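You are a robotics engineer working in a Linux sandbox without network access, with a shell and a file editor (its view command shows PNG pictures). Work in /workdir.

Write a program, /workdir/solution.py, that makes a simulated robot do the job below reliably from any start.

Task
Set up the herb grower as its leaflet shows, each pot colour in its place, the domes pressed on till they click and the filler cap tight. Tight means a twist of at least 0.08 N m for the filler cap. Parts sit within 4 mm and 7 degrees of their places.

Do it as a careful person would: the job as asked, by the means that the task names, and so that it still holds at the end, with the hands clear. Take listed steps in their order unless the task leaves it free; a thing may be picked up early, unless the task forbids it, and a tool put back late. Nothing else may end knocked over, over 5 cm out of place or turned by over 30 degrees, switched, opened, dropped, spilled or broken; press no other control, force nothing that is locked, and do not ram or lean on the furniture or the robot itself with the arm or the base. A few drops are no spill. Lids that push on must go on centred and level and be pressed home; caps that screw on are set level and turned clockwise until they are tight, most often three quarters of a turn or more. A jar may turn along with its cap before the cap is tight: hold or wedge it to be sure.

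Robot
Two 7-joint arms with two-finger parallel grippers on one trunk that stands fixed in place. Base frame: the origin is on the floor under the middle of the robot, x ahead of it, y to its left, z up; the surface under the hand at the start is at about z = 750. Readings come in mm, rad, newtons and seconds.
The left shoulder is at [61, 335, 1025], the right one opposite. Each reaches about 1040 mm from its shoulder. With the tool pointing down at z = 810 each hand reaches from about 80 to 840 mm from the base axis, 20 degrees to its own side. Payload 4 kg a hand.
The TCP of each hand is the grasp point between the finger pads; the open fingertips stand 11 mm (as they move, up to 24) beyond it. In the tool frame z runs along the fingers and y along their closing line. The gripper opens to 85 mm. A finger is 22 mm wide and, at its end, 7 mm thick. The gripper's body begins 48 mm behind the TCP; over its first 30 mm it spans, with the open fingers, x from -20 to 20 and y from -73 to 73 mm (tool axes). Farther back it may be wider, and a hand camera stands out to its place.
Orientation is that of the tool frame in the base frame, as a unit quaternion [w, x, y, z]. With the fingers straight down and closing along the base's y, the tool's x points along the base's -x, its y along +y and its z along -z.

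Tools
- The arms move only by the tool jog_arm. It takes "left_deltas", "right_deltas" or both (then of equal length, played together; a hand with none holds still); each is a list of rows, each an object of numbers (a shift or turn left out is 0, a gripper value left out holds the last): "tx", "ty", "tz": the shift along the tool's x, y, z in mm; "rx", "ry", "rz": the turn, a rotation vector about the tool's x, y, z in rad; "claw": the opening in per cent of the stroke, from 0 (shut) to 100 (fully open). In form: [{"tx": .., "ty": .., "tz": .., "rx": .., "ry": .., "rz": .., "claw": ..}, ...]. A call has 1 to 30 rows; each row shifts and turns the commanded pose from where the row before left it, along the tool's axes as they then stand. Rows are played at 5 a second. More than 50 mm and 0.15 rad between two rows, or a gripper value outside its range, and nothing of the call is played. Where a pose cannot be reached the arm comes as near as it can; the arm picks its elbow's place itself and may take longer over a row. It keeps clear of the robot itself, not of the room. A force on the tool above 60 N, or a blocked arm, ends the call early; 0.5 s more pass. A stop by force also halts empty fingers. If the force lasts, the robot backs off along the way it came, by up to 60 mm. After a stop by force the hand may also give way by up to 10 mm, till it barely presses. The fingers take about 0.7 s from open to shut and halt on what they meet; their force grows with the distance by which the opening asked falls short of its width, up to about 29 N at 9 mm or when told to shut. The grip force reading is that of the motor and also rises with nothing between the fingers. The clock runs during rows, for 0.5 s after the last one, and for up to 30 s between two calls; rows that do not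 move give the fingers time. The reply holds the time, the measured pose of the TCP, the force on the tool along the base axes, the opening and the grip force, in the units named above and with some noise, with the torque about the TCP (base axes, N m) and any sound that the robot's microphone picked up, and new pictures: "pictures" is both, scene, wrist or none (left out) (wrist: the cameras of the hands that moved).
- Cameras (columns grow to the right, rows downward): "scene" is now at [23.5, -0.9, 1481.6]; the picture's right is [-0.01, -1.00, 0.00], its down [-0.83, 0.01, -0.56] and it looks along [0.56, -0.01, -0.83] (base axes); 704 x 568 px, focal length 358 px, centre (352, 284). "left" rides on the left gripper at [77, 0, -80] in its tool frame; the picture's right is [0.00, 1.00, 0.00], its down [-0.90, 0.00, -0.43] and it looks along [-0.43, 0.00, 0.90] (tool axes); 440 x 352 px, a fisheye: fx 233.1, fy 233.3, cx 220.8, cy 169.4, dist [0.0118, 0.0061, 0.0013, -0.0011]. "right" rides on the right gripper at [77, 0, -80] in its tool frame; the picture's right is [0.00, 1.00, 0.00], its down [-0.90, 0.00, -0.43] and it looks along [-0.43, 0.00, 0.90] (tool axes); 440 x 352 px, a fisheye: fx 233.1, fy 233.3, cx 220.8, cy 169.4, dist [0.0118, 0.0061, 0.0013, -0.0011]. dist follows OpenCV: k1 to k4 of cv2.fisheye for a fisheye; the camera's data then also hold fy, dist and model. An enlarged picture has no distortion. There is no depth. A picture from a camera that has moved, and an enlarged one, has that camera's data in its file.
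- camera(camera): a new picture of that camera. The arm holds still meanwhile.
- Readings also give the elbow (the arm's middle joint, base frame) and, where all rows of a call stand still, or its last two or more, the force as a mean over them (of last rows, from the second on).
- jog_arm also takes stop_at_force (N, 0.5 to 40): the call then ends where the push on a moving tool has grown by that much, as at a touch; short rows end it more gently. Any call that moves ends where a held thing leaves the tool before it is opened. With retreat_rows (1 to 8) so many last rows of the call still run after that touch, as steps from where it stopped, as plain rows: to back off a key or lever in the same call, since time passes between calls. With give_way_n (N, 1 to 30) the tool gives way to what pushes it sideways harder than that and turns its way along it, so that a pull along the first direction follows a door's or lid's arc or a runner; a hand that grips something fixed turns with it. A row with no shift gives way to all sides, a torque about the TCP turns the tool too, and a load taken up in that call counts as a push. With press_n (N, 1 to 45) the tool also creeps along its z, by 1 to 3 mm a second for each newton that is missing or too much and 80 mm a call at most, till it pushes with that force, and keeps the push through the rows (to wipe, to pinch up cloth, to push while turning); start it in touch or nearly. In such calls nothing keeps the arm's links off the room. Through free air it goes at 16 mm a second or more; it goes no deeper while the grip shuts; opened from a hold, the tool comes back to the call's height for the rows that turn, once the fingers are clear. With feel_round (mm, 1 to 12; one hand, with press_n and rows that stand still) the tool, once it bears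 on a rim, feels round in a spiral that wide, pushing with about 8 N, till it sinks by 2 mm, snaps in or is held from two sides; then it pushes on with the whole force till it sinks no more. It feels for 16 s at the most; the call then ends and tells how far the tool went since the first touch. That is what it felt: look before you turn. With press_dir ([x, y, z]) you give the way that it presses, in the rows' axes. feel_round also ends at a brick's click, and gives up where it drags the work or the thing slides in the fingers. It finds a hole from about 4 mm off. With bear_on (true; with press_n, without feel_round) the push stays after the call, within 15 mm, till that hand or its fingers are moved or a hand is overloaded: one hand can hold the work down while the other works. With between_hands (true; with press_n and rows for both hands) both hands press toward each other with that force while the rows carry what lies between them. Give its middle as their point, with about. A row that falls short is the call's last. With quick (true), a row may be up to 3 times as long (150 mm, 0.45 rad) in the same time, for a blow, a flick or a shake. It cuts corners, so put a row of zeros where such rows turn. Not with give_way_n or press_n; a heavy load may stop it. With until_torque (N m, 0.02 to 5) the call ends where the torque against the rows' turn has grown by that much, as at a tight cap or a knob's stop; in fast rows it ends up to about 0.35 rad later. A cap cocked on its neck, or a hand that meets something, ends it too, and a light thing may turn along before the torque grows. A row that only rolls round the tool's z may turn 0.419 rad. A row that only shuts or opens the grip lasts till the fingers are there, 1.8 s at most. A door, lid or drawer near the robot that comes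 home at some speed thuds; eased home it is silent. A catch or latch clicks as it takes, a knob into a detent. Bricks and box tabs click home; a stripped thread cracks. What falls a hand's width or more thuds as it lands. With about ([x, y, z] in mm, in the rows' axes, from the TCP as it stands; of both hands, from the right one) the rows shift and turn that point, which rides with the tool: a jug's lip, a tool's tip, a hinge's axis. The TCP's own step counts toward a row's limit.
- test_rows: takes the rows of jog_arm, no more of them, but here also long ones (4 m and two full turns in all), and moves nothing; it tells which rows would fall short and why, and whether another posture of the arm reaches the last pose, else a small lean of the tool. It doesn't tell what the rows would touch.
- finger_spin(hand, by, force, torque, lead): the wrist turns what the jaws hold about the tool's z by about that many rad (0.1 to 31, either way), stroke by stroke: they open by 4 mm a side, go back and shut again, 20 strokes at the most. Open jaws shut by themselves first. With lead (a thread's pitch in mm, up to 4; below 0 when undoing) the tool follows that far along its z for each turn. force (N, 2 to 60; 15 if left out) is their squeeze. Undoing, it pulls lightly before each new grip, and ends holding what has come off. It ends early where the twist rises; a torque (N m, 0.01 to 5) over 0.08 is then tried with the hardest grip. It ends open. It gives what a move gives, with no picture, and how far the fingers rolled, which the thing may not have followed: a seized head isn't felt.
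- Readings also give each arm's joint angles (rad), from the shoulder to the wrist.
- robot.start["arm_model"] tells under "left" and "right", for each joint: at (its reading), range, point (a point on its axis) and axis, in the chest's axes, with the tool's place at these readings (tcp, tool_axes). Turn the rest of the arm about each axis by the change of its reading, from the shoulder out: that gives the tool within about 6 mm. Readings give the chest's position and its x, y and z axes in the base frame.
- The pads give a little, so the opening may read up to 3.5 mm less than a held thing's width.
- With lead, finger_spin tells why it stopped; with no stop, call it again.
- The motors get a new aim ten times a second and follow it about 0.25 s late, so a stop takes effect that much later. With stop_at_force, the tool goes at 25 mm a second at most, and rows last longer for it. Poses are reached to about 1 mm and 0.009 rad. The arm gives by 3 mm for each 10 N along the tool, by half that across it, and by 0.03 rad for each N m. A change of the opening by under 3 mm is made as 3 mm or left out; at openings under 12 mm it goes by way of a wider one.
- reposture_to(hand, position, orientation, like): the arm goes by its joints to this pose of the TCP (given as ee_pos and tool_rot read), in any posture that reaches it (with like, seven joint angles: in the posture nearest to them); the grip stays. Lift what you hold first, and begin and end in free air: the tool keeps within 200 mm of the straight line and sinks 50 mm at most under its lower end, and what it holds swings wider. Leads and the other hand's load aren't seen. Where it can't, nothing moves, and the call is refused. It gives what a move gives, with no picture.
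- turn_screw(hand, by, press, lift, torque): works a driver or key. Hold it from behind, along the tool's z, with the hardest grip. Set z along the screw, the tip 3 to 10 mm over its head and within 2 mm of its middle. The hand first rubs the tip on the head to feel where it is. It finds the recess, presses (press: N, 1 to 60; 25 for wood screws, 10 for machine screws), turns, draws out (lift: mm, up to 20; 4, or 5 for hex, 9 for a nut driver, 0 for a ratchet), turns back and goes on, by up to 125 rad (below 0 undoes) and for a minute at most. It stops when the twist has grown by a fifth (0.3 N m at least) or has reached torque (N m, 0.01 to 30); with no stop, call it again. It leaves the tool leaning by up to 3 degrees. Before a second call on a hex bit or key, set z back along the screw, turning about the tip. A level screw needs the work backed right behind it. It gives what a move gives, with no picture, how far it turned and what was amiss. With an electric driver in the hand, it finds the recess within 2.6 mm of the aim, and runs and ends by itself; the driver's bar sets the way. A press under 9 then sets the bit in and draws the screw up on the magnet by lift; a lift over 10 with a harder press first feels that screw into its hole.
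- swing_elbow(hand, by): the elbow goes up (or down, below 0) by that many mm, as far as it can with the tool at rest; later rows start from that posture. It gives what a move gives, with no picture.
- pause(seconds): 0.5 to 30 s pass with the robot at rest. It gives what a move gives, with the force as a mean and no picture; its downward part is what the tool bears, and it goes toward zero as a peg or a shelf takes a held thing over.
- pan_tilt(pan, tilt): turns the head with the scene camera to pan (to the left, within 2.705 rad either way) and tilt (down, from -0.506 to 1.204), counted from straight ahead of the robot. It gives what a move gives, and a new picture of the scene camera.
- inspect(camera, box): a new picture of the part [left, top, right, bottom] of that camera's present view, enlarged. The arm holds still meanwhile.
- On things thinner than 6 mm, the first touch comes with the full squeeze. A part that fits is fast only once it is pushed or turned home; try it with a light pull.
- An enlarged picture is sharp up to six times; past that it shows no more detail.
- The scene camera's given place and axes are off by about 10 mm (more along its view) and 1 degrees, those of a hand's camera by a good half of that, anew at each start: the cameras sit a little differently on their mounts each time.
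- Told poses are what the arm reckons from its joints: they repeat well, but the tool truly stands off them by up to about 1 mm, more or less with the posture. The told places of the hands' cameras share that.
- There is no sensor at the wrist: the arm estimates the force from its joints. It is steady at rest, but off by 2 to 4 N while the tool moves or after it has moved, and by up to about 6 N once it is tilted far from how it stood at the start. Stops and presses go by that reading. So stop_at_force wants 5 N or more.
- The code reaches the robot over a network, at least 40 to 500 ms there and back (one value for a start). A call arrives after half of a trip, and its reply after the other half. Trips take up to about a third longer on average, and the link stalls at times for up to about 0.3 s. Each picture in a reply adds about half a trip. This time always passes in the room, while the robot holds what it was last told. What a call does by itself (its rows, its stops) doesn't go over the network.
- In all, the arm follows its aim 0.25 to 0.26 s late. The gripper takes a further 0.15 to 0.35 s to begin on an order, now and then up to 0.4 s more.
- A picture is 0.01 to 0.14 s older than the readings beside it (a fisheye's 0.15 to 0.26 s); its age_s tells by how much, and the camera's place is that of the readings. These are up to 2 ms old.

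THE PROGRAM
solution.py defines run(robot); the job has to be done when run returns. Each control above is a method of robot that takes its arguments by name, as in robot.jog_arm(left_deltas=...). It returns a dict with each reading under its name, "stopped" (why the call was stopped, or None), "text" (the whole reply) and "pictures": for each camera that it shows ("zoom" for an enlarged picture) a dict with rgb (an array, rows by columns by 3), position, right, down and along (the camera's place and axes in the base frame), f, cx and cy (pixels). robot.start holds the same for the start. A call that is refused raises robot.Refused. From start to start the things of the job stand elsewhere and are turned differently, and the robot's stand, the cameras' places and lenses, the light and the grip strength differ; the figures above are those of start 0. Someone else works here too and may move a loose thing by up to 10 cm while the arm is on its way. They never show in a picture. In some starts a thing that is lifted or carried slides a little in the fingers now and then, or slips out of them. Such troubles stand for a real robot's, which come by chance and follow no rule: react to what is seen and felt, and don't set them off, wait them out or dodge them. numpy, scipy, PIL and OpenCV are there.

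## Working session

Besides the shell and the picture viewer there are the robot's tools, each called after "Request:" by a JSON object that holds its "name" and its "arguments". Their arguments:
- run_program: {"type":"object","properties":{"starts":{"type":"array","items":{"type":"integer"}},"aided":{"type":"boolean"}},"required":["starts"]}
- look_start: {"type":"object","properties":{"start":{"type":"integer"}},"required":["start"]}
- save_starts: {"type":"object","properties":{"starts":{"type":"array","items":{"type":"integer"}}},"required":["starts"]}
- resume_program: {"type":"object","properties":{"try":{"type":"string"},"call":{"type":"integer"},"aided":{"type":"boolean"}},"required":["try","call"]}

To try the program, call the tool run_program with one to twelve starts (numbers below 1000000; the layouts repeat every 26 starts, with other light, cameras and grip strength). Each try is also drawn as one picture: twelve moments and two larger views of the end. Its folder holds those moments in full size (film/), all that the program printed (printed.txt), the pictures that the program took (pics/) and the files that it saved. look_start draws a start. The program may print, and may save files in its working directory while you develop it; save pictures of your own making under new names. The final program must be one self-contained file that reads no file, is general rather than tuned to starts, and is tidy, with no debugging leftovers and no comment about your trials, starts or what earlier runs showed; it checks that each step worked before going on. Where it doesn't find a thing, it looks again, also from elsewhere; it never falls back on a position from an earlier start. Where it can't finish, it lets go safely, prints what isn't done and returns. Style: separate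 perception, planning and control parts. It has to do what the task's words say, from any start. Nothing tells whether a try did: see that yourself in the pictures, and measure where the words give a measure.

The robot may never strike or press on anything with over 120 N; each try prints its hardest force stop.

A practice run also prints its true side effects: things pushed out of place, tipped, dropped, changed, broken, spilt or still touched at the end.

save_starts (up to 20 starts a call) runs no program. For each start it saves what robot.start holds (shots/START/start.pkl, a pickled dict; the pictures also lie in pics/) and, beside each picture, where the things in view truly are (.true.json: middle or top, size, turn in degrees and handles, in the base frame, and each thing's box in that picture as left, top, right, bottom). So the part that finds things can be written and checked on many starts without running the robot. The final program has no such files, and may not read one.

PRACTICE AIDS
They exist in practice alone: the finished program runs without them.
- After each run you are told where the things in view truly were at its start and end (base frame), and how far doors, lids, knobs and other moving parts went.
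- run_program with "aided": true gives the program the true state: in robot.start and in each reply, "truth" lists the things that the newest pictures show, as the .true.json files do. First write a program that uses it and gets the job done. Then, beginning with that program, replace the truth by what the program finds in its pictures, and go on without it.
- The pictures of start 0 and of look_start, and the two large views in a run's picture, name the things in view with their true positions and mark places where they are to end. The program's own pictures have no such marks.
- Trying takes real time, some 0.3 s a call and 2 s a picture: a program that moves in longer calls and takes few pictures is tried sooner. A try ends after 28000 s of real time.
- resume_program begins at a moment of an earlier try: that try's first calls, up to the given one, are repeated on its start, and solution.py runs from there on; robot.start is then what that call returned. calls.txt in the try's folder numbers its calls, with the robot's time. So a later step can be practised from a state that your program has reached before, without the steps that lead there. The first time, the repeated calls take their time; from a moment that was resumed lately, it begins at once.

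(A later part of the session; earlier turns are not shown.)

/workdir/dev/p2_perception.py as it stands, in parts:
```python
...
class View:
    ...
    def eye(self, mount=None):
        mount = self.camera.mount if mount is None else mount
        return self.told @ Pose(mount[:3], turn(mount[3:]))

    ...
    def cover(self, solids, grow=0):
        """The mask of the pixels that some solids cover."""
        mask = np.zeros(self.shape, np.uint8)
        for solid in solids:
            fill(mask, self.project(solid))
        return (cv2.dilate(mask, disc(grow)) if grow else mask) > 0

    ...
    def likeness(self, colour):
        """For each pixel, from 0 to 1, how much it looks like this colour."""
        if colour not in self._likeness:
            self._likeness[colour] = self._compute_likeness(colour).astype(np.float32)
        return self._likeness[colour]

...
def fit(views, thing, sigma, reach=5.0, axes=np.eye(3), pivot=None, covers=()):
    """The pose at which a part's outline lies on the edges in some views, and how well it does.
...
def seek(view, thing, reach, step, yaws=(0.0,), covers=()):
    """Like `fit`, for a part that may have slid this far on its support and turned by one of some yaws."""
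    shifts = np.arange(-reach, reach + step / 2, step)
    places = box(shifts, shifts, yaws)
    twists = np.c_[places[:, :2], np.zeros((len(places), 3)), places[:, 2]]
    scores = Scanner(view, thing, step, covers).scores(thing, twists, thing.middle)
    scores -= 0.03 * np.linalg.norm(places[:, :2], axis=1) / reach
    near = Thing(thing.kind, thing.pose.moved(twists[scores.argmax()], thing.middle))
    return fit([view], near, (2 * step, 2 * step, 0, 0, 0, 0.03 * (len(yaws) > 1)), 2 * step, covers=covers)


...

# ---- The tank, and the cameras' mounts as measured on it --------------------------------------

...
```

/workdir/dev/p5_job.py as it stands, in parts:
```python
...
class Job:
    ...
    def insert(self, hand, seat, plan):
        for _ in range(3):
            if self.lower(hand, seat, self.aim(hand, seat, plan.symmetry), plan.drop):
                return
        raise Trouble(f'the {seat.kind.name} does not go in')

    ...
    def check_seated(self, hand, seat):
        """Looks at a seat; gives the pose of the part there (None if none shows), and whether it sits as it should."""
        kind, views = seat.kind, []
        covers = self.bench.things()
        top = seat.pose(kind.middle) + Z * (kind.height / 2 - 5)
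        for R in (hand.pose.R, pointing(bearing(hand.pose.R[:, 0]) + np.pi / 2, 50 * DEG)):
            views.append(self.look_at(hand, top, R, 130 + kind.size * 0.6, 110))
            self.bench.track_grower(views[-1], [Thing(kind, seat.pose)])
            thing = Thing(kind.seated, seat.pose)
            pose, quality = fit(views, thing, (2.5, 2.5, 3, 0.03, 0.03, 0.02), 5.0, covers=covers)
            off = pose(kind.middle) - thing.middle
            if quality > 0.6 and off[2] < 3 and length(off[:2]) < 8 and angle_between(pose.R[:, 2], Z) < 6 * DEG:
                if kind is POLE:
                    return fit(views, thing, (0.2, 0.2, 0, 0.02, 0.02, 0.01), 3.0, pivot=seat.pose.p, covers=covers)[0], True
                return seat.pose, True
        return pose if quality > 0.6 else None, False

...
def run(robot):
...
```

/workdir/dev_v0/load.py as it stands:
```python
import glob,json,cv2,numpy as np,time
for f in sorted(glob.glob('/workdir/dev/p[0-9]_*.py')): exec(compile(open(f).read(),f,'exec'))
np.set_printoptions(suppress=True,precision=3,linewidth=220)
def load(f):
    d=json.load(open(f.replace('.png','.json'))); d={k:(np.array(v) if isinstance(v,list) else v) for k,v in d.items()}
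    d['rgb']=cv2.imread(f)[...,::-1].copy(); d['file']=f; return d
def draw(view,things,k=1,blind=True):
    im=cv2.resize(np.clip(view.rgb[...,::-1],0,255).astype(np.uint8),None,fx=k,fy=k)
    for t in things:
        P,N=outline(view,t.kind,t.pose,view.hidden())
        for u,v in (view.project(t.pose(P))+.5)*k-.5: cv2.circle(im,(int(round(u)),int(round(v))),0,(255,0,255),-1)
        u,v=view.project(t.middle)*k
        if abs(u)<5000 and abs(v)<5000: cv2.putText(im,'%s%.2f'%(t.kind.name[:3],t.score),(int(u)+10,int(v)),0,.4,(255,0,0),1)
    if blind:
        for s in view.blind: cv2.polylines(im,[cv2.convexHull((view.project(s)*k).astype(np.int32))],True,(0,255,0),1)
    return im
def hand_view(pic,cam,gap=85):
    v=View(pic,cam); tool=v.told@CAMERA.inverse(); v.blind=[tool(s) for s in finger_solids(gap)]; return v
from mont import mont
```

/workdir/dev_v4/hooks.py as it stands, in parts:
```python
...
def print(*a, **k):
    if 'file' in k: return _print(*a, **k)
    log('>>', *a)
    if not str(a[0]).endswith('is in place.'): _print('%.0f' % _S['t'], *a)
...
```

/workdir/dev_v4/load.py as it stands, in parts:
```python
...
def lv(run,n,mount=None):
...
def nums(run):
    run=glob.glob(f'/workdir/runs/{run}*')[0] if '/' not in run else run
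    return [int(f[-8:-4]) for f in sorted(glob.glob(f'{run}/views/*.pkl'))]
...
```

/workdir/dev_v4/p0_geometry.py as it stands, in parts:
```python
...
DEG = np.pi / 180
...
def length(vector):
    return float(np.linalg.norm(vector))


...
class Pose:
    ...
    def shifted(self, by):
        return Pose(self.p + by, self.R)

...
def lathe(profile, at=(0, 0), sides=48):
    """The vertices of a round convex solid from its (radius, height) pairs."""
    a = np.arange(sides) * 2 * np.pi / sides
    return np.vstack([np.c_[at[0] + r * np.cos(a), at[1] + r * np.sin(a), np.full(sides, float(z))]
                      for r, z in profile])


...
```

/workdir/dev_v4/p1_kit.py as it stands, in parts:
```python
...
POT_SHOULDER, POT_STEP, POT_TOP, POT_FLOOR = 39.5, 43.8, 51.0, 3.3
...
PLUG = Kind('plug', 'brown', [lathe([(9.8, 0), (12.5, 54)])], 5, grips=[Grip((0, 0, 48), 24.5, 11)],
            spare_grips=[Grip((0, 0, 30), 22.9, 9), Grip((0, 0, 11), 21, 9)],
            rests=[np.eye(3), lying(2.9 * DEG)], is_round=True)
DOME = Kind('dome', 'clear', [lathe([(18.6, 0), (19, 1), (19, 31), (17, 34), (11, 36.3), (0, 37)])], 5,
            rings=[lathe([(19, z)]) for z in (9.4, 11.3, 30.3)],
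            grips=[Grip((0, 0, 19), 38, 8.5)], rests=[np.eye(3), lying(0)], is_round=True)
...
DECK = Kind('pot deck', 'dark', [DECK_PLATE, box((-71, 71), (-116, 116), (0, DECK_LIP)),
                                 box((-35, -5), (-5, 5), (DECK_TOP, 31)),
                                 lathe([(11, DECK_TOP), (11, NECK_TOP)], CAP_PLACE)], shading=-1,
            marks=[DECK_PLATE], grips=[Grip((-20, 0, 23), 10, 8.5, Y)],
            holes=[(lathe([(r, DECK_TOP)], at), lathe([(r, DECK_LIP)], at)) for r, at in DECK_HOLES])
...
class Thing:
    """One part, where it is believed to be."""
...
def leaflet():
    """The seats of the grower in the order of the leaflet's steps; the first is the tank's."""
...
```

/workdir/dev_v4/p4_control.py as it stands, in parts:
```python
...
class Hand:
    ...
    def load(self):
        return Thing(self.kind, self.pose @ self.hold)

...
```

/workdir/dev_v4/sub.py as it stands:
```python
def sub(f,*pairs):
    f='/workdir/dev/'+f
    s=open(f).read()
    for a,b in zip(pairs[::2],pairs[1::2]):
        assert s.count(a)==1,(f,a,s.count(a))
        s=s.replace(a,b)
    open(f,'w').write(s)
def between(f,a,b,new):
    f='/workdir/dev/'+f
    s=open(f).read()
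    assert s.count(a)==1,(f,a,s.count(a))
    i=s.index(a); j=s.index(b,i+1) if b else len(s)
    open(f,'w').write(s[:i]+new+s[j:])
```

```bash
cd /workdir; python3 - <<'E'
import pickle,numpy as np
O=pickle.load(open('tmp/seatfeat.pkl','rb'))
for o in O:
    if o[2]=='plug' and (o[3]!=(o[5]>.6 and o[6]) or o[3]!=(o[7]>.45)): print(o[:5],np.round(np.array(o[5:],float),2))
E
echo; for r in runs/018_*; do awk '/dome 15/{exit} {print}' $r/log.txt | grep -A1 -E "fit [0-9]+ (dome|plug) q" | grep -E "fit [0-9]+ [a-z]+ pot q" | awk '{printf "%s:%s ", substr($4,1,1), $7} END {print ""}'; done
```

```text
('/015_start1', 251, 'plug', False, False) [ 0.66  1.    0.    0.   34.23 -1.76 -0.63 -0.3 ]
('015_start21', 235, 'plug', True, False) [ 0.55  1.    0.73  0.   20.74 -0.94  0.1  -0.  ]
('/015_start9', 280, 'plug', True, False) [ 3.800e-01  1.000e+00  3.800e-01  0.000e+00  2.291e+01 -9.600e-01
 -1.000e-02  1.000e-01]
('016_start46', 296, 'plug', True, False) [ 0.62  0.    0.73  0.   19.24 -1.    0.11 -0.  ]
('017_start46', 129, 'plug', False, False) [ 0.66  1.    0.5   0.    4.01 -1.52  0.11 -0.26]
('017_start47', 87, 'plug', False, False) [ 0.6   1.    0.    0.    2.66 -0.99 -0.22  0.08]
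('017_start47', 144, 'plug', False, False) [ 0.62  1.    0.    0.   33.48 -1.37  0.31  0.91]
('017_start47', 267, 'plug', True, False) [ 4.800e-01  1.000e+00  3.400e-01  0.000e+00  1.813e+01 -1.730e+00
 -1.000e-02  2.100e-01]
('018_start34', 124, 'plug', False, False) [ 0.6   1.    0.57  0.    3.02 -0.72  0.09 -0.12]
('018_start34', 162, 'plug', False, False) [ 0.66  1.    0.    0.   35.2  -1.5   0.29  0.91]
('018_start34', 264, 'plug', True, False) [ 0.9   1.    0.33  0.   20.06 -0.78 -0.03  0.16]
('018_start43', 210, 'plug', False, False) [ 6.100e-01  1.000e+00  7.000e-02  0.000e+00  2.021e+01 -1.180e+00
 -2.000e-02  1.400e-01]

g:1.00 p:0.97 y:0.74 y:0.97 g:0.91 g:1.00 p:0.94 y:0.75 
g:0.98 p:0.98 y:0.99 y:0.96 g:0.88 g:0.70 p:0.94 y:0.63 
g:0.67 p:0.94 y:0.97 y:0.85 g:1.00 g:0.92 p:0.88 y:0.73 
g:0.94 p:0.98 y:0.96 y:0.94 g:0.90 g:0.84 p:0.90 y:0.96 
g:0.96 p:0.99 y:0.81 y:0.94 g:0.93 g:1.00 p:0.95 y:0.69 
g:0.94 p:0.93 y:1.00 y:1.00 g:0.90 g:0.92 p:0.90 y:0.59 
g:0.92 p:0.98 y:1.00 y:1.00 g:0.94 g:0.97 p:0.90 y:0.96 
g:1.00 p:0.96 y:0.98 y:0.91 g:0.88 g:0.99 p:0.88 y:0.84 
g:0.97 p:0.93 y:0.99 y:1.00 g:0.91 g:0.71 p:0.94 y:0.72 
g:0.96 p:0.98 y:0.99 y:1.00 g:0.95 g:0.60 p:0.93 y:0.95 
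g:0.92 p:0.94 y:0.94 y:0.96 g:0.87 g:0.97 p:0.98 y:0.98 
g:0.97 p:0.98 y:1.00 y:0.99 g:0.95 g:0.99 p:0.95 y:1.00 
```

```bash
cd /workdir; cat > t28.py <<'E'
exec(open('dev/load.py').read())
import re,multiprocessing as mp
def do(run):
    out=[]; rng=np.random.default_rng(1)
    for n in nums(run):
        d=pickle.load(open(f'{run}/views/{n:04d}.pkl','rb'))
        if not d['load'] or not d['built']: continue
        R=d['built'][0][2]
        if abs(R@R.T-np.eye(3)).max()>1e-3: break
        v=lv(run,n); seats=leaflet()
        for s,t in zip(seats,v.built): s.part=t
        seat=seats[len(v.built)]
        if seat.mouth is None: continue
        c=seat.carrier; covers=[v.load]+[t for t in v.built[2:] if t is not c and t.kind is not PLUG]
        yaws = np.arange(-1, 1.1, 0.5) * DEG if seat.kind is DECK else (0.0,)
        res=[]
        for sh in (0,12,30):
            a=rng.uniform(0,7); P=c.pose.shifted(np.array([np.cos(a),np.sin(a),0])*sh)
            pose,q=seek(v,Thing(seat.mouth,P),4,.5,yaws,covers)
            p2,q2=fit([v],Thing(seat.mouth,pose),(1.5,1.5,1.5,0,0,0),1.0,covers=covers)
            res+=[q,q2,length(pose.p-c.pose.p),(p2.p-pose.p)[2]]
        out.append((run[-11:],n,seat.kind.name.split()[-1],*res))
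    return out
if __name__=='__main__':
    runs=sorted(glob.glob('/workdir/runs/01[5-8]_*'))
    runs=[r for r in runs if glob.glob(r+'/views/*')]
    with mp.Pool(2) as p: O=sum(p.map(do,runs),[])
    pickle.dump(O,open('tmp/mouth.pkl','wb'))
    for name in ('deck','pot','plug','dome','cap','float','pole'):
        A=np.array([o[3:] for o in O if o[2]==name],float); P=lambda a,p:np.percentile(a,p) if len(a) else ''
        print(name,len(A),'q',P(A[:,0],[0,5,50]),'qz',P(A[:,1],[0,5,50]),'dz',P(A[:,3],[0,50,100]),'| 12:',P(A[A[:,6]>3,4],[50,95,100]),P(A[A[:,6]>3,5],[50,95,100]),'| 30:',P(A[:,8],[50,95,100]),P(A[:,9],[50,95,100]))
E
time python3 t28.py
```

```text
deck 23 q [0.   0.51 0.96] qz [0.   0.52 0.99] dz [-0.44  0.23  0.84] | 12: [0.35 0.7  0.96] [0.36 0.97 1.  ] | 30: [0.09 0.33 0.43] [0.1  0.34 0.43]
pot 101 q [0.7  0.75 0.96] qz [0.75 0.81 0.97] dz [-1.67 -0.61  2.25] | 12: [0.33 0.63 0.81] [0.3  0.66 0.72] | 30: [0.17 0.39 0.7 ] [0.17 0.38 0.75]
plug 98 q [0.65 0.73 0.95] qz [0.66 0.88 0.97] dz [-0.99  0.53  2.16] | 12: [0.28 0.48 0.63] [0.28 0.46 0.62] | 30: [0.15 0.35 0.55] [0.15 0.34 0.42]
dome 79 q [0.07 0.55 0.91] qz [0.06 0.73 0.95] dz [-1.11  0.69  3.22] | 12: [0.27 0.69 0.76] [0.27 0.73 0.79] | 30: [0.16 0.33 0.96] [0.15 0.39 1.  ]
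cap 4 q [0.95 0.95 0.97] qz [0.95 0.96 0.98] dz [-1.46 -1.08 -0.78] | 12: [0.33 0.39 0.4 ] [0.36 0.39 0.4 ] | 30: [0.1  0.38 0.42] [0.1  0.4  0.45]
float 4 q [0.86 0.88 1.  ] qz [0.86 0.89 1.  ] dz [-0.21 -0.04  0.33] | 12: [0.12 0.16 0.16] [0.15 0.22 0.23] | 30: [0.21 0.29 0.3 ] [0.26 0.3  0.3 ]
pole 4 q [0.77 0.79 0.91] qz [0.82 0.83 0.91] dz [-0.31 -0.18 -0.06] | 12: [0.6  0.75 0.78] [0.62 0.68 0.68] | 30: [0.38 0.62 0.65] [0.35 0.65 0.69]
real	0m38.367s
user	1m6.030s
sys	0m2.517s
```

```bash
cd /workdir; python3 - <<'E'
import pickle,numpy as np
np.set_printoptions(suppress=True)
O=pickle.load(open('tmp/mouth.pkl','rb'))
for o in O:
    if o[4]<.72: print(o[:3],np.round(o[3:7],2))
E
```

```text
('015_start21', 58, 'deck') [ 0.5   0.51  0.72 -0.11]
('015_start21', 61, 'deck') [0.   0.   0.17 0.  ]
('/015_start3', 241, 'plug') [ 0.65  0.69  0.73 -0.14]
('016_start47', 59, 'deck') [0.56 0.56 0.26 0.23]
('017_start46', 428, 'dome') [ 0.12  0.12  5.06 -0.02]
('017_start46', 492, 'dome') [0.08 0.08 4.7  0.13]
('017_start46', 500, 'dome') [ 0.07  0.06  2.34 -0.  ]
('017_start46', 507, 'dome') [ 0.5   0.69  5.09 -1.11]
('018_start34', 176, 'plug') [ 0.67  0.66  1.28 -0.14]
```

```bash
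cd /workdir; python3 - <<'E'
import sys; sys.path.insert(0,'dev')
from sub import *
sub('p2_perception.py','''    return fit([view], near, (2 * step, 2 * step, 0, 0, 0, 0.03 * (len(yaws) > 1)), 2 * step, covers=covers)
''','''    pose, _ = fit([view], near, (2 * step, 2 * step, 0, 0, 0, 0.03 * (len(yaws) > 1)), 2 * step, covers=covers)
    return pose, fit([view], Thing(thing.kind, pose), (1.5, 1.5, 1.5, 0, 0, 0), 2 * step, covers=covers)[1]
''','''    """Like `fit`, for a part that may have slid this far on its support and turned by one of some yaws."""
''','''    """Like `fit`, for a part that may have slid this far on its support and turned by one of some yaws.

    The quality allows for the camera's being a little nearer or farther than it is taken to be.
    """
''','''# ---- The tank, and the cameras' mounts''','''def shows_peat(view, pot):
    """Whether the bare top of a plug shows in a pot."""
    spot = view.cover([pot.pose(lathe([(10, POT_FLOOR + PLUG.height)]))])
    return view.likeness('peat')[spot].sum() > 0.25 * spot.sum()


# ---- The tank, and the cameras' mounts''')
sub('p5_job.py','''            off = pose(kind.middle) - thing.middle
            if quality > 0.6 and off[2] < 3''','''            off = pose(kind.middle) - thing.middle
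            there = quality > 0.6 and (kind not in (PLUG, DOME) or shows_peat(views[-1], seat.carrier) == (kind is PLUG))
            if there and off[2] < 3''','return pose if quality > 0.6 else None, False','return pose if there else None, False')
E
./mk.sh
```

```text
2233 solution.py
```

Request:
{"name": "run_program", "arguments": {"starts": [26,27,28,29,30,31,35,37,41,42,44,50], "aided": true}}

```text
start 26: the program ran to its end; ended at 812 s after 509 calls; force stops 0; side effects: none; picture: runs/019_start26/film.png
truly, at the start (base frame, mm): pot deck middle [414.0, 255.0, 765.0], turned -14.0 degrees; green net pot middle [599.0, 135.0, 776.0], turned -18.0 degrees; seedling plug middle [547.0, -246.0, 777.0], turned 148.0 degrees; purple net pot middle [682.0, 129.0, 776.0], turned -7.0 degrees; seedling plug middle [403.0, -474.0, 777.0], turned -170.0 degrees; yellow net pot middle [854.0, 265.0, 776.0], turned -109.0 degrees; seedling plug middle [592.0, -415.0, 777.0], turned 96.0 degrees; yellow net pot middle [585.0, 465.0, 776.0], turned -14.0 degrees; seedling plug middle [449.0, -86.0, 777.0], turned 153.0 degrees; green net pot middle [869.0, 354.0, 776.0], turned 63.0 degrees; seedling plug middle [378.0, -119.0, 777.0], turned 121.0 degrees; level float middle [822.0, -299.0, 790.0], turned 27.0 degrees; lamp pole middle [582.0, 403.0, 756.0], turned -88.0 degrees; grow lamp middle [642.0, -292.0, 766.0], turned -90.0 degrees; grow dome middle [715.0, -57.0, 768.0], turned -101.0 degrees; grow dome middle [437.0, -24.0, 768.0], turned -133.0 degrees
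truly, at the end (base frame, mm): pot deck middle [567.0, -39.0, 827.0], turned -91.0 degrees; green net pot middle [602.0, 36.0, 810.0], turned -16.0 degrees; seedling plug middle [601.0, -39.0, 815.0], turned 169.0 degrees; purple net pot middle [601.0, -39.0, 810.0], turned -19.0 degrees; seedling plug middle [534.0, -79.0, 815.0], turned -134.0 degrees; yellow net pot middle [598.0, -115.0, 810.0], turned -173.0 degrees; seedling plug middle [535.0, 2.0, 815.0], turned 139.0 degrees; yellow net pot middle [535.0, 1.0, 810.0], turned -65.0 degrees; seedling plug middle [600.0, 36.0, 815.0], turned 152.0 degrees; green net pot middle [534.0, -78.0, 810.0], turned -29.0 degrees; seedling plug middle [598.0, -115.0, 815.0], turned 102.0 degrees; level float middle [525.0, 58.0, 815.0], turned 131.0 degrees; lamp pole middle [650.0, -42.0, 875.0], turned 88.0 degrees; grow lamp middle [598.0, -41.0, 956.0], turned -92.0 degrees; grow dome middle [602.0, 36.0, 847.0], turned -89.0 degrees; grow dome middle [601.0, -39.0, 847.0], turned -120.0 degrees
767 The lamp is not where it was.
812 The herb grower is set up.

start 27: the program ran to its end; ended at 865 s after 507 calls; force stops 0; side effects: none; picture: runs/019_start27/film.png
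truly, at the start (base frame, mm): pot deck middle [599.0, 314.0, 765.0], turned 163.0 degrees; green net pot middle [484.0, 540.0, 776.0], turned -9.0 degrees; seedling plug middle [864.0, -311.0, 777.0], turned 150.0 degrees; purple net pot middle [859.0, 391.0, 776.0], turned -7.0 degrees; seedling plug middle [567.0, -482.0, 777.0], turned -92.0 degrees; yellow net pot middle [716.0, -23.0, 776.0], turned -56.0 degrees; seedling plug middle [614.0, -432.0, 777.0], turned -132.0 degrees; yellow net pot middle [820.0, 314.0, 776.0], turned -109.0 degrees; seedling plug middle [507.0, -387.0, 782.0], turned 159.0 degrees; green net pot middle [709.0, 55.0, 776.0], turned -76.0 degrees; seedling plug middle [347.0, -479.0, 777.0], turned -39.0 degrees; level float middle [570.0, -356.0, 790.0], turned 19.0 degrees; lamp pole middle [557.0, 475.0, 756.0], turned -88.0 degrees; grow lamp middle [683.0, -242.0, 766.0], turned -91.0 degrees; grow dome middle [707.0, 136.0, 768.0], turned -172.0 degrees; grow dome middle [790.0, -289.0, 768.0], turned -174.0 degrees
truly, at the end (base frame, mm): pot deck middle [565.0, 11.0, 827.0], turned -90.0 degrees; green net pot middle [534.0, -29.0, 810.0], turned -80.0 degrees; seedling plug middle [596.0, 85.0, 815.0], turned -139.0 degrees; purple net pot middle [599.0, 11.0, 810.0], turned -38.0 degrees; seedling plug middle [532.0, 51.0, 815.0], turned 86.0 degrees; yellow net pot middle [599.0, -64.0, 810.0], turned -55.0 degrees; seedling plug middle [599.0, -63.0, 815.0], turned -83.0 degrees; yellow net pot middle [533.0, 51.0, 810.0], turned -167.0 degrees; seedling plug middle [599.0, 10.0, 815.0], turned -167.0 degrees; green net pot middle [598.0, 85.0, 810.0], turned -46.0 degrees; seedling plug middle [533.0, -30.0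, 815.0], turned 30.0 degrees; level float middle [521.0, 107.0, 815.0], turned 65.0 degrees; lamp pole middle [648.0, 11.0, 875.0], turned 90.0 degrees; grow lamp middle [596.0, 10.0, 956.0], turned -90.0 degrees; grow dome middle [598.0, 85.0, 847.0], turned -170.0 degrees; grow dome middle [599.0, -64.0, 847.0], turned -145.0 degrees
865 The herb grower is set up.

start 28: the program ran to its end; ended at 1090 s after 532 calls; force stops 0; side effects: none; picture: runs/019_start28/film.png
truly, at the start (base frame, mm): pot deck middle [410.0, 188.0, 765.0], turned -94.0 degrees; green net pot middle [882.0, 347.0, 776.0], turned -122.0 degrees; seedling plug middle [395.0, -414.0, 777.0], turned 109.0 degrees; purple net pot middle [543.0, 178.0, 776.0], turned 162.0 degrees; seedling plug middle [659.0, -457.0, 777.0], turned -155.0 degrees; yellow net pot middle [725.0, -115.0, 776.0], turned 160.0 degrees; seedling plug middle [862.0, -359.0, 777.0], turned -136.0 degrees; yellow net pot middle [682.0, 185.0, 776.0], turned -46.0 degrees; seedling plug middle [350.0, -500.0, 777.0], turned -35.0 degrees; green net pot middle [757.0, 316.0, 776.0], turned 119.0 degrees; seedling plug middle [699.0, -206.0, 777.0], turned -94.0 degrees; level float middle [581.0, -397.0, 790.0], turned -45.0 degrees; lamp pole middle [505.0, 374.0, 756.0], turned -106.0 degrees; grow lamp middle [690.0, -331.0, 766.0], turned -92.0 degrees; grow dome middle [375.0, -61.0, 768.0], turned -67.0 degrees; grow dome middle [358.0, -194.0, 768.0], turned 180.0 degrees
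truly, at the end (base frame, mm): pot deck middle [565.0, -89.0, 827.0], turned -90.0 degrees; green net pot middle [533.0, -128.0, 810.0], turned 163.0 degrees; seedling plug middle [599.0, -164.0, 815.0], turned 142.0 degrees; purple net pot middle [600.0, -89.0, 810.0], turned 163.0 degrees; seedling plug middle [601.0, -89.0, 815.0], turned -122.0 degrees; yellow net pot middle [600.0, -164.0, 810.0], turned 165.0 degrees; seedling plug middle [533.0, -49.0, 815.0], turned -95.0 degrees; yellow net pot middle [534.0, -48.0, 810.0], turned -74.0 degrees; seedling plug middle [534.0, -127.0, 815.0], turned 26.0 degrees; green net pot middle [599.0, -14.0, 810.0], turned 83.0 degrees; seedling plug middle [601.0, -15.0, 815.0], turned -85.0 degrees; level float middle [522.0, 8.0, 815.0], turned 0.0 degrees; lamp pole middle [648.0, -90.0, 875.0], turned 89.0 degrees; grow lamp middle [596.0, -90.0, 956.0], turned -91.0 degrees; grow dome middle [599.0, -14.0, 847.0], turned -85.0 degrees; grow dome middle [600.0, -164.0, 847.0], turned 164.0 degrees
951 Putting the lamp pole back: the place for the lamp pole is not where it was.
1090 The herb grower is set up.

start 29: the program ran to its end; ended at 582 s after 350 calls; force stops 0; side effects: none; picture: runs/019_start29/film.png
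truly, at the start (base frame, mm): pot deck middle [411.0, 230.0, 765.0], turned -163.0 degrees; green net pot middle [672.0, 195.0, 776.0], turned 30.0 degrees; seedling plug middle [431.0, -94.0, 777.0], turned -137.0 degrees; purple net pot middle [856.0, 189.0, 776.0], turned -1.0 degrees; seedling plug middle [563.0, -535.0, 777.0], turned 68.0 degrees; yellow net pot middle [728.0, 113.0, 776.0], turned -8.0 degrees; seedling plug middle [414.0, -294.0, 777.0], turned -72.0 degrees; yellow net pot middle [701.0, 423.0, 776.0], turned -79.0 degrees; seedling plug middle [359.0, -138.0, 777.0], turned 89.0 degrees; green net pot middle [849.0, 305.0, 776.0], turned -123.0 degrees; seedling plug middle [783.0, -479.0, 777.0], turned -80.0 degrees; level float middle [567.0, -301.0, 790.0], turned -76.0 degrees; lamp pole middle [500.0, 455.0, 756.0], turned -71.0 degrees; grow lamp middle [697.0, -337.0, 766.0], turned -89.0 degrees; grow dome middle [723.0, -27.0, 768.0], turned 148.0 degrees; grow dome middle [407.0, -349.0, 768.0], turned -98.0 degrees
truly, at the end (base frame, mm): pot deck middle [566.0, -40.0, 827.0], turned -90.0 degrees; green net pot middle [600.0, 34.0, 810.0], turned 15.0 degrees; seedling plug middle [601.0, 34.0, 815.0], turned -131.0 degrees; purple net pot middle [600.0, -40.0, 810.0], turned -2.0 degrees; seedling plug middle [614.0, -178.0, 761.0], turned -106.0 degrees; yellow net pot middle [599.0, -115.0, 810.0], turned -34.0 degrees; seedling plug middle [600.0, -114.0, 815.0], turned -57.0 degrees; yellow net pot middle [534.0, -1.0, 810.0], turned -124.0 degrees; seedling plug middle [599.0, -41.0, 815.0], turned 81.0 degrees; green net pot middle [534.0, -80.0, 810.0], turned 167.0 degrees; seedling plug middle [535.0,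 1.0, 815.0], turned -20.0 degrees; level float middle [567.0, -301.0, 790.0], turned -76.0 degrees; lamp pole middle [500.0, 455.0, 756.0], turned -71.0 degrees; grow lamp middle [697.0, -337.0, 766.0], turned -89.0 degrees; grow dome middle [723.0, -27.0, 768.0], turned 148.0 degrees; grow dome middle [407.0, -349.0, 768.0], turned -98.0 degrees
373 Looking again: the plug left the fingers.
420 Starting this step anew: no grasp on a plug is free.
493 Starting this step anew: no grasp on a plug is free.
570 Giving up: no grasp on a plug is free.
582 Not in place: plug, dome, dome, dome, dome, dome, filler cap, level float, lamp pole, lamp.

start 30: the program ran to its end; ended at 1012 s after 511 calls; force stops 0; side effects: none; picture: runs/019_start30/film.png
truly, at the start (base frame, mm): pot deck middle [456.0, 227.0, 765.0], turned 163.0 degrees; green net pot middle [565.0, 435.0, 776.0], turned -87.0 degrees; seedling plug middle [831.0, -477.0, 777.0], turned -72.0 degrees; purple net pot middle [881.0, 241.0, 776.0], turned -69.0 degrees; seedling plug middle [416.0, -532.0, 777.0], turned 174.0 degrees; yellow net pot middle [708.0, -130.0, 776.0], turned 154.0 degrees; seedling plug middle [426.0, -47.0, 777.0], turned 11.0 degrees; yellow net pot middle [722.0, 316.0, 776.0], turned 72.0 degrees; seedling plug middle [364.0, -254.0, 777.0], turned 63.0 degrees; green net pot middle [717.0, 138.0, 776.0], turned 11.0 degrees; seedling plug middle [437.0, -168.0, 777.0], turned -136.0 degrees; level float middle [464.0, -613.0, 790.0], turned -39.0 degrees; lamp pole middle [565.0, 362.0, 756.0], turned -89.0 degrees; grow lamp middle [694.0, -355.0, 766.0], turned -90.0 degrees; grow dome middle [645.0, -547.0, 768.0], turned -72.0 degrees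; grow dome middle [572.0, -363.0, 768.0], turned 164.0 degrees
truly, at the end (base frame, mm): pot deck middle [564.0, -89.0, 827.0], turned -90.0 degrees; green net pot middle [531.0, -129.0, 810.0], turned -147.0 degrees; seedling plug middle [530.0, -129.0, 815.0], turned -9.0 degrees; purple net pot middle [598.0, -90.0, 810.0], turned -83.0 degrees; seedling plug middle [530.0, -52.0, 815.0], turned -129.0 degrees; yellow net pot middle [597.0, -164.0, 810.0], turned 154.0 degrees; seedling plug middle [598.0, -17.0, 815.0], turned -3.0 degrees; yellow net pot middle [531.0, -50.0, 810.0], turned 15.0 degrees; seedling plug middle [597.0, -163.0, 815.0], turned 65.0 degrees; green net pot middle [599.0, -15.0, 810.0], turned -31.0 degrees; seedling plug middle [599.0, -91.0, 815.0], turned -139.0 degrees; level float middle [520.0, 7.0, 815.0], turned 36.0 degrees; lamp pole middle [648.0, -90.0, 875.0], turned 90.0 degrees; grow lamp middle [596.0, -90.0, 956.0], turned -90.0 degrees; grow dome middle [531.0, -50.0, 847.0], turned -11.0 degrees; grow dome middle [599.0, -15.0, 847.0], turned -172.0 degrees
217 The yellow pot is not where it was.
1012 The herb grower is set up.

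start 31: the program ran to its end; ended at 1020 s after 533 calls; force stops 0; side effects: none; picture: runs/019_start31/film.png
truly, at the start (base frame, mm): pot deck middle [506.0, 158.0, 765.0], turned 177.0 degrees; green net pot middle [840.0, 189.0, 776.0], turned 92.0 degrees; seedling plug middle [441.0, -94.0, 777.0], turned 54.0 degrees; purple net pot middle [670.0, 321.0, 776.0], turned 87.0 degrees; seedling plug middle [582.0, -308.0, 777.0], turned 29.0 degrees; yellow net pot middle [790.0, 303.0, 776.0], turned 31.0 degrees; seedling plug middle [359.0, -525.0, 777.0], turned -156.0 degrees; yellow net pot middle [686.0, 86.0, 776.0], turned 128.0 degrees; seedling plug middle [620.0, -540.0, 777.0], turned -118.0 degrees; green net pot middle [740.0, 6.0, 776.0], turned -11.0 degrees; seedling plug middle [484.0, -416.0, 782.0], turned -96.0 degrees; level float middle [846.0, -547.0, 790.0], turned 168.0 degrees; lamp pole middle [517.0, 396.0, 756.0], turned -68.0 degrees; grow lamp middle [685.0, -338.0, 766.0], turned -95.0 degrees; grow dome middle [905.0, -364.0, 768.0], turned 49.0 degrees; grow dome middle [719.0, -112.0, 768.0], turned -126.0 degrees
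truly, at the end (base frame, mm): pot deck middle [571.0, -90.0, 827.0], turned -94.0 degrees; green net pot middle [536.0, -128.0, 810.0], turned 26.0 degrees; seedling plug middle [609.0, -17.0, 815.0], turned 55.0 degrees; purple net pot middle [604.0, -92.0, 810.0], turned 70.0 degrees; seedling plug middle [604.0, -91.0, 815.0], turned 35.0 degrees; yellow net pot middle [542.0, -48.0, 810.0], turned -18.0 degrees; seedling plug middle [535.0, -126.0, 815.0], turned -99.0 degrees; yellow net pot middle [600.0, -167.0, 810.0], turned 106.0 degrees; seedling plug middle [541.0, -46.0, 815.0], turned -83.0 degrees; green net pot middle [609.0, -17.0, 810.0], turned -13.0 degrees; seedling plug middle [601.0, -166.0, 815.0], turned -75.0 degrees; level float middle [533.0, 9.0, 815.0], turned -109.0 degrees; lamp pole middle [654.0, -96.0, 875.0], turned 86.0 degrees; grow lamp middle [602.0, -93.0, 956.0], turned -94.0 degrees; grow dome middle [536.0, -128.0, 847.0], turned 89.0 degrees; grow dome middle [609.0, -17.0, 847.0], turned -113.0 degrees
804 Putting the level float back: the place for the level float is not where it was.
1020 The herb grower is set up.

start 35: the program ran to its end; ended at 1049 s after 575 calls; force stops 0; side effects: none; picture: runs/019_start35/film.png
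truly, at the start (base frame, mm): pot deck middle [600.0, 161.0, 765.0], turned -90.0 degrees; green net pot middle [839.0, 192.0, 776.0], turned -17.0 degrees; seedling plug middle [387.0, -496.0, 777.0], turned -77.0 degrees; purple net pot middle [757.0, 216.0, 776.0], turned -126.0 degrees; seedling plug middle [669.0, -506.0, 777.0], turned 179.0 degrees; yellow net pot middle [707.0, -140.0, 776.0], turned -150.0 degrees; seedling plug middle [449.0, -516.0, 761.0], turned 107.0 degrees; yellow net pot middle [722.0, 330.0, 776.0], turned -102.0 degrees; seedling plug middle [357.0, -415.0, 777.0], turned 78.0 degrees; green net pot middle [397.0, 123.0, 776.0], turned 168.0 degrees; seedling plug middle [339.0, -488.0, 777.0], turned 17.0 degrees; level float middle [387.0, -223.0, 790.0], turned 83.0 degrees; lamp pole middle [539.0, 312.0, 756.0], turned -91.0 degrees; grow lamp middle [705.0, -369.0, 766.0], turned -88.0 degrees; grow dome middle [417.0, -98.0, 768.0], turned 130.0 degrees; grow dome middle [330.0, -327.0, 768.0], turned 128.0 degrees
truly, at the end (base frame, mm): pot deck middle [565.0, -139.0, 827.0], turned -90.0 degrees; green net pot middle [534.0, -178.0, 810.0], turned -71.0 degrees; seedling plug middle [532.0, -99.0, 815.0], turned -21.0 degrees; purple net pot middle [599.0, -138.0, 810.0], turned -139.0 degrees; seedling plug middle [600.0, -138.0, 815.0], turned -152.0 degrees; yellow net pot middle [533.0, -99.0, 810.0], turned 173.0 degrees; seedling plug middle [600.0, -214.0, 815.0], turned 31.0 degrees; yellow net pot middle [599.0, -214.0, 810.0], turned -146.0 degrees; seedling plug middle [598.0, -62.0, 815.0], turned 94.0 degrees; green net pot middle [598.0, -63.0, 810.0], turned 135.0 degrees; seedling plug middle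 [534.0, -178.0, 815.0], turned 63.0 degrees; level float middle [521.0, -43.0, 815.0], turned 98.0 degrees; lamp pole middle [648.0, -140.0, 875.0], turned 90.0 degrees; grow lamp middle [596.0, -139.0, 956.0], turned -90.0 degrees; grow dome middle [598.0, -63.0, 847.0], turned 120.0 degrees; grow dome middle [533.0, -99.0, 847.0], turned 146.0 degrees
481 Looking again: the plug left the fingers.
1049 The herb grower is set up.

start 37: the program ran to its end; ended at 923 s after 516 calls; force stops 0; side effects: none; picture: runs/019_start37/film.png
truly, at the start (base frame, mm): pot deck middle [469.0, 315.0, 765.0], turned -154.0 degrees; green net pot middle [414.0, 486.0, 776.0], turned 119.0 degrees; seedling plug middle [429.0, -302.0, 777.0], turned 142.0 degrees; purple net pot middle [782.0, 389.0, 776.0], turned -125.0 degrees; seedling plug middle [788.0, -314.0, 777.0], turned 47.0 degrees; yellow net pot middle [426.0, 50.0, 776.0], turned 102.0 degrees; seedling plug middle [707.0, 45.0, 777.0], turned 121.0 degrees; yellow net pot middle [614.0, 526.0, 776.0], turned -130.0 degrees; seedling plug middle [863.0, -409.0, 777.0], turned -39.0 degrees; green net pot middle [829.0, 529.0, 776.0], turned 136.0 degrees; seedling plug middle [595.0, -146.0, 777.0], turned -101.0 degrees; level float middle [565.0, -231.0, 790.0], turned 44.0 degrees; lamp pole middle [560.0, 460.0, 756.0], turned -90.0 degrees; grow lamp middle [694.0, -255.0, 766.0], turned -90.0 degrees; grow dome middle [395.0, -362.0, 768.0], turned -59.0 degrees; grow dome middle [431.0, -118.0, 768.0], turned -127.0 degrees
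truly, at the end (base frame, mm): pot deck middle [565.0, 11.0, 827.0], turned -90.0 degrees; green net pot middle [600.0, 85.0, 810.0], turned 75.0 degrees; seedling plug middle [598.0, -64.0, 815.0], turned 151.0 degrees; purple net pot middle [599.0, 11.0, 810.0], turned -164.0 degrees; seedling plug middle [532.0, 51.0, 815.0], turned 79.0 degrees; yellow net pot middle [599.0, -63.0, 810.0], turned 75.0 degrees; seedling plug middle [601.0, 84.0, 815.0], turned 145.0 degrees; yellow net pot middle [533.0, 50.0, 810.0], turned 169.0 degrees; seedling plug middle [533.0, -29.0, 815.0], turned 57.0 degrees; green net pot middle [533.0, -28.0, 810.0], turned 44.0 degrees; seedling plug middle [598.0, 13.0, 815.0], turned -129.0 degrees; level float middle [520.0, 107.0, 815.0], turned 89.0 degrees; lamp pole middle [648.0, 10.0, 875.0], turned 90.0 degrees; grow lamp middle [596.0, 11.0, 956.0], turned -90.0 degrees; grow dome middle [533.0, -28.0, 847.0], turned -26.0 degrees; grow dome middle [599.0, 11.0, 847.0], turned -136.0 degrees
923 The herb grower is set up.

start 41: the program ran to its end; ended at 1109 s after 605 calls; force stops 0; side effects: none; picture: runs/019_start41/film.png
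truly, at the start (base frame, mm): pot deck middle [487.0, 362.0, 765.0], turned -25.0 degrees; green net pot middle [867.0, 365.0, 776.0], turned -145.0 degrees; seedling plug middle [388.0, -10.0, 777.0], turned 2.0 degrees; purple net pot middle [716.0, 494.0, 776.0], turned 113.0 degrees; seedling plug middle [426.0, 61.0, 777.0], turned -179.0 degrees; yellow net pot middle [720.0, 79.0, 776.0], turned -105.0 degrees; seedling plug middle [580.0, -197.0, 777.0], turned -77.0 degrees; yellow net pot middle [553.0, 568.0, 776.0], turned 103.0 degrees; seedling plug middle [711.0, -71.0, 777.0], turned 60.0 degrees; green net pot middle [687.0, 277.0, 776.0], turned 101.0 degrees; seedling plug middle [547.0, -279.0, 777.0], turned 109.0 degrees; level float middle [597.0, -378.0, 790.0], turned 21.0 degrees; lamp pole middle [537.0, 510.0, 756.0], turned -92.0 degrees; grow lamp middle [685.0, -196.0, 766.0], turned -85.0 degrees; grow dome middle [578.0, -100.0, 768.0], turned -81.0 degrees; grow dome middle [823.0, -436.0, 768.0], turned -30.0 degrees
truly, at the end (base frame, mm): pot deck middle [557.0, 60.0, 827.0], turned -91.0 degrees; green net pot middle [524.0, 21.0, 810.0], turned 127.0 degrees; seedling plug middle [527.0, 101.0, 815.0], turned 20.0 degrees; purple net pot middle [591.0, 59.0, 810.0], turned 74.0 degrees; seedling plug middle [594.0, 134.0, 815.0], turned -173.0 degrees; yellow net pot middle [590.0, -15.0, 810.0], turned -123.0 degrees; seedling plug middle [591.0, -16.0, 815.0], turned -64.0 degrees; yellow net pot middle [526.0, 101.0, 810.0], turned 42.0 degrees; seedling plug middle [590.0, 59.0, 815.0], turned 47.0 degrees; green net pot middle [592.0, 135.0, 810.0], turned 68.0 degrees; seedling plug middle [522.0, 21.0, 815.0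], turned 136.0 degrees; level float middle [514.0, 157.0, 815.0], turned 80.0 degrees; lamp pole middle [641.0, 59.0, 875.0], turned 89.0 degrees; grow lamp middle [588.0, 59.0, 956.0], turned -91.0 degrees; grow dome middle [592.0, 135.0, 847.0], turned -98.0 degrees; grow dome middle [524.0, 21.0, 847.0], turned 41.0 degrees
429 Looking again: the dome left the fingers.
645 Putting the dome back: the dome does not go in.
1109 The herb grower is set up.

start 42: the program ran to its end; ended at 1022 s after 515 calls; force stops 0; side effects: none; picture: runs/019_start42/film.png
truly, at the start (base frame, mm): pot deck middle [594.0, 291.0, 765.0], turned 81.0 degrees; green net pot middle [842.0, 286.0, 776.0], turned -96.0 degrees; seedling plug middle [493.0, -169.0, 777.0], turned 65.0 degrees; purple net pot middle [923.0, 381.0, 776.0], turned 65.0 degrees; seedling plug middle [432.0, -480.0, 777.0], turned 46.0 degrees; yellow net pot middle [740.0, 173.0, 776.0], turned -175.0 degrees; seedling plug middle [451.0, -428.0, 777.0], turned -112.0 degrees; yellow net pot middle [811.0, 518.0, 776.0], turned 88.0 degrees; seedling plug middle [630.0, -303.0, 777.0], turned -139.0 degrees; green net pot middle [840.0, 394.0, 776.0], turned 137.0 degrees; seedling plug middle [624.0, -202.0, 777.0], turned 82.0 degrees; level float middle [689.0, -457.0, 790.0], turned 70.0 degrees; lamp pole middle [559.0, 497.0, 756.0], turned -85.0 degrees; grow lamp middle [732.0, -230.0, 766.0], turned -88.0 degrees; grow dome middle [437.0, 115.0, 768.0], turned -131.0 degrees; grow dome middle [749.0, 70.0, 768.0], turned 0.0 degrees
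truly, at the end (base frame, mm): pot deck middle [615.0, 11.0, 827.0], turned -90.0 degrees; green net pot middle [649.0, 86.0, 810.0], turned -128.0 degrees; seedling plug middle [651.0, 10.0, 815.0], turned 58.0 degrees; purple net pot middle [649.0, 10.0, 810.0], turned 75.0 degrees; seedling plug middle [584.0, -29.0, 815.0], turned 104.0 degrees; yellow net pot middle [649.0, -64.0, 810.0], turned 165.0 degrees; seedling plug middle [585.0, 52.0, 815.0], turned -46.0 degrees; yellow net pot middle [583.0, 51.0, 810.0], turned -56.0 degrees; seedling plug middle [649.0, -63.0, 815.0], turned -107.0 degrees; green net pot middle [584.0, -29.0, 810.0], turned 44.0 degrees; seedling plug middle [651.0, 86.0, 815.0], turned 100.0 degrees; level float middle [571.0, 106.0, 815.0], turned -89.0 degrees; lamp pole middle [698.0, 10.0, 875.0], turned 90.0 degrees; grow lamp middle [646.0, 11.0, 956.0], turned -90.0 degrees; grow dome middle [649.0, -64.0, 847.0], turned -160.0 degrees; grow dome middle [649.0, 86.0, 847.0], turned 0.0 degrees
1022 The herb grower is set up.

start 44: the program ran to its end; ended at 1206 s after 666 calls; force stops 0; side effects: none; picture: runs/019_start44/film.png
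truly, at the start (base frame, mm): pot deck middle [536.0, 294.0, 765.0], turned 16.0 degrees; green net pot middle [728.0, 351.0, 776.0], turned -126.0 degrees; seedling plug middle [406.0, 99.0, 777.0], turned -23.0 degrees; purple net pot middle [489.0, 493.0, 776.0], turned 96.0 degrees; seedling plug middle [345.0, -238.0, 777.0], turned 82.0 degrees; yellow net pot middle [710.0, 19.0, 776.0], turned 129.0 degrees; seedling plug middle [382.0, -317.0, 777.0], turned -94.0 degrees; yellow net pot middle [618.0, 535.0, 776.0], turned 32.0 degrees; seedling plug middle [443.0, -442.0, 777.0], turned 161.0 degrees; green net pot middle [734.0, 170.0, 776.0], turned 60.0 degrees; seedling plug middle [464.0, -491.0, 777.0], turned -107.0 degrees; level float middle [585.0, -450.0, 790.0], turned 171.0 degrees; lamp pole middle [639.0, 470.0, 756.0], turned -86.0 degrees; grow lamp middle [708.0, -269.0, 766.0], turned -91.0 degrees; grow dome middle [589.0, -159.0, 768.0], turned 141.0 degrees; grow dome middle [731.0, -121.0, 768.0], turned 122.0 degrees
truly, at the end (base frame, mm): pot deck middle [565.0, 10.0, 827.0], turned -90.0 degrees; green net pot middle [532.0, -29.0, 810.0], turned 167.0 degrees; seedling plug middle [600.0, 86.0, 815.0], turned -14.0 degrees; purple net pot middle [599.0, 9.0, 810.0], turned 49.0 degrees; seedling plug middle [598.0, 9.0, 815.0], turned 77.0 degrees; yellow net pot middle [600.0, -65.0, 810.0], turned 135.0 degrees; seedling plug middle [601.0, -65.0, 815.0], turned -69.0 degrees; yellow net pot middle [533.0, 49.0, 810.0], turned -28.0 degrees; seedling plug middle [535.0, 49.0, 815.0], turned -114.0 degrees; green net pot middle [599.0, 86.0, 810.0], turned 45.0 degrees; seedling plug middle [531.0, -31.0, 815.0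], turned -60.0 degrees; level float middle [521.0, 106.0, 815.0], turned -129.0 degrees; lamp pole middle [649.0, 10.0, 875.0], turned 90.0 degrees; grow lamp middle [596.0, 10.0, 956.0], turned -90.0 degrees; grow dome middle [599.0, 9.0, 847.0], turned 101.0 degrees; grow dome middle [599.0, 86.0, 847.0], turned 143.0 degrees
648 Starting this step anew: no grasp on a dome is free.
713 Starting this step anew: no grasp on a dome is free.
1028 The lamp pole is not where it was.
1206 The herb grower is set up.

start 50: the program ran to its end; ended at 1052 s after 525 calls; force stops 0; side effects: none; picture: runs/019_start50/film.png
truly, at the start (base frame, mm): pot deck middle [452.0, 293.0, 765.0], turned -62.0 degrees; green net pot middle [639.0, 192.0, 776.0], turned -61.0 degrees; seedling plug middle [621.0, -285.0, 777.0], turned -130.0 degrees; purple net pot middle [737.0, 491.0, 776.0], turned 103.0 degrees; seedling plug middle [425.0, 43.0, 777.0], turned -74.0 degrees; yellow net pot middle [747.0, 278.0, 776.0], turned 20.0 degrees; seedling plug middle [433.0, -81.0, 777.0], turned 22.0 degrees; yellow net pot middle [655.0, 334.0, 776.0], turned 5.0 degrees; seedling plug middle [655.0, -168.0, 777.0], turned -8.0 degrees; green net pot middle [889.0, 355.0, 776.0], turned -99.0 degrees; seedling plug middle [699.0, -274.0, 777.0], turned 3.0 degrees; level float middle [339.0, -314.0, 790.0], turned 114.0 degrees; lamp pole middle [556.0, 495.0, 756.0], turned -78.0 degrees; grow lamp middle [825.0, -318.0, 766.0], turned -84.0 degrees; grow dome middle [717.0, -33.0, 768.0], turned -54.0 degrees; grow dome middle [370.0, -412.0, 768.0], turned -140.0 degrees
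truly, at the end (base frame, mm): pot deck middle [565.0, 11.0, 827.0], turned -90.0 degrees; green net pot middle [599.0, 86.0, 810.0], turned -76.0 degrees; seedling plug middle [533.0, 51.0, 815.0], turned -91.0 degrees; purple net pot middle [598.0, 10.0, 810.0], turned 49.0 degrees; seedling plug middle [599.0, 86.0, 815.0], turned -52.0 degrees; yellow net pot middle [599.0, -64.0, 810.0], turned -26.0 degrees; seedling plug middle [601.0, -64.0, 815.0], turned 13.0 degrees; yellow net pot middle [533.0, 52.0, 810.0], turned -44.0 degrees; seedling plug middle [597.0, 12.0, 815.0], turned 9.0 degrees; green net pot middle [533.0, -28.0, 810.0], turned 167.0 degrees; seedling plug middle [532.0, -29.0, 815.0], turned 40.0 degrees; level float middle [522.0, 107.0, 815.0], turned 159.0 degrees; lamp pole middle [648.0, 10.0, 875.0], turned 90.0 degrees; grow lamp middle [596.0, 11.0, 956.0], turned -90.0 degrees; grow dome middle [533.0, -28.0, 847.0], turned -17.0 degrees; grow dome middle [533.0, 52.0, 847.0], turned -87.0 degrees
1052 The herb grower is set up.
```

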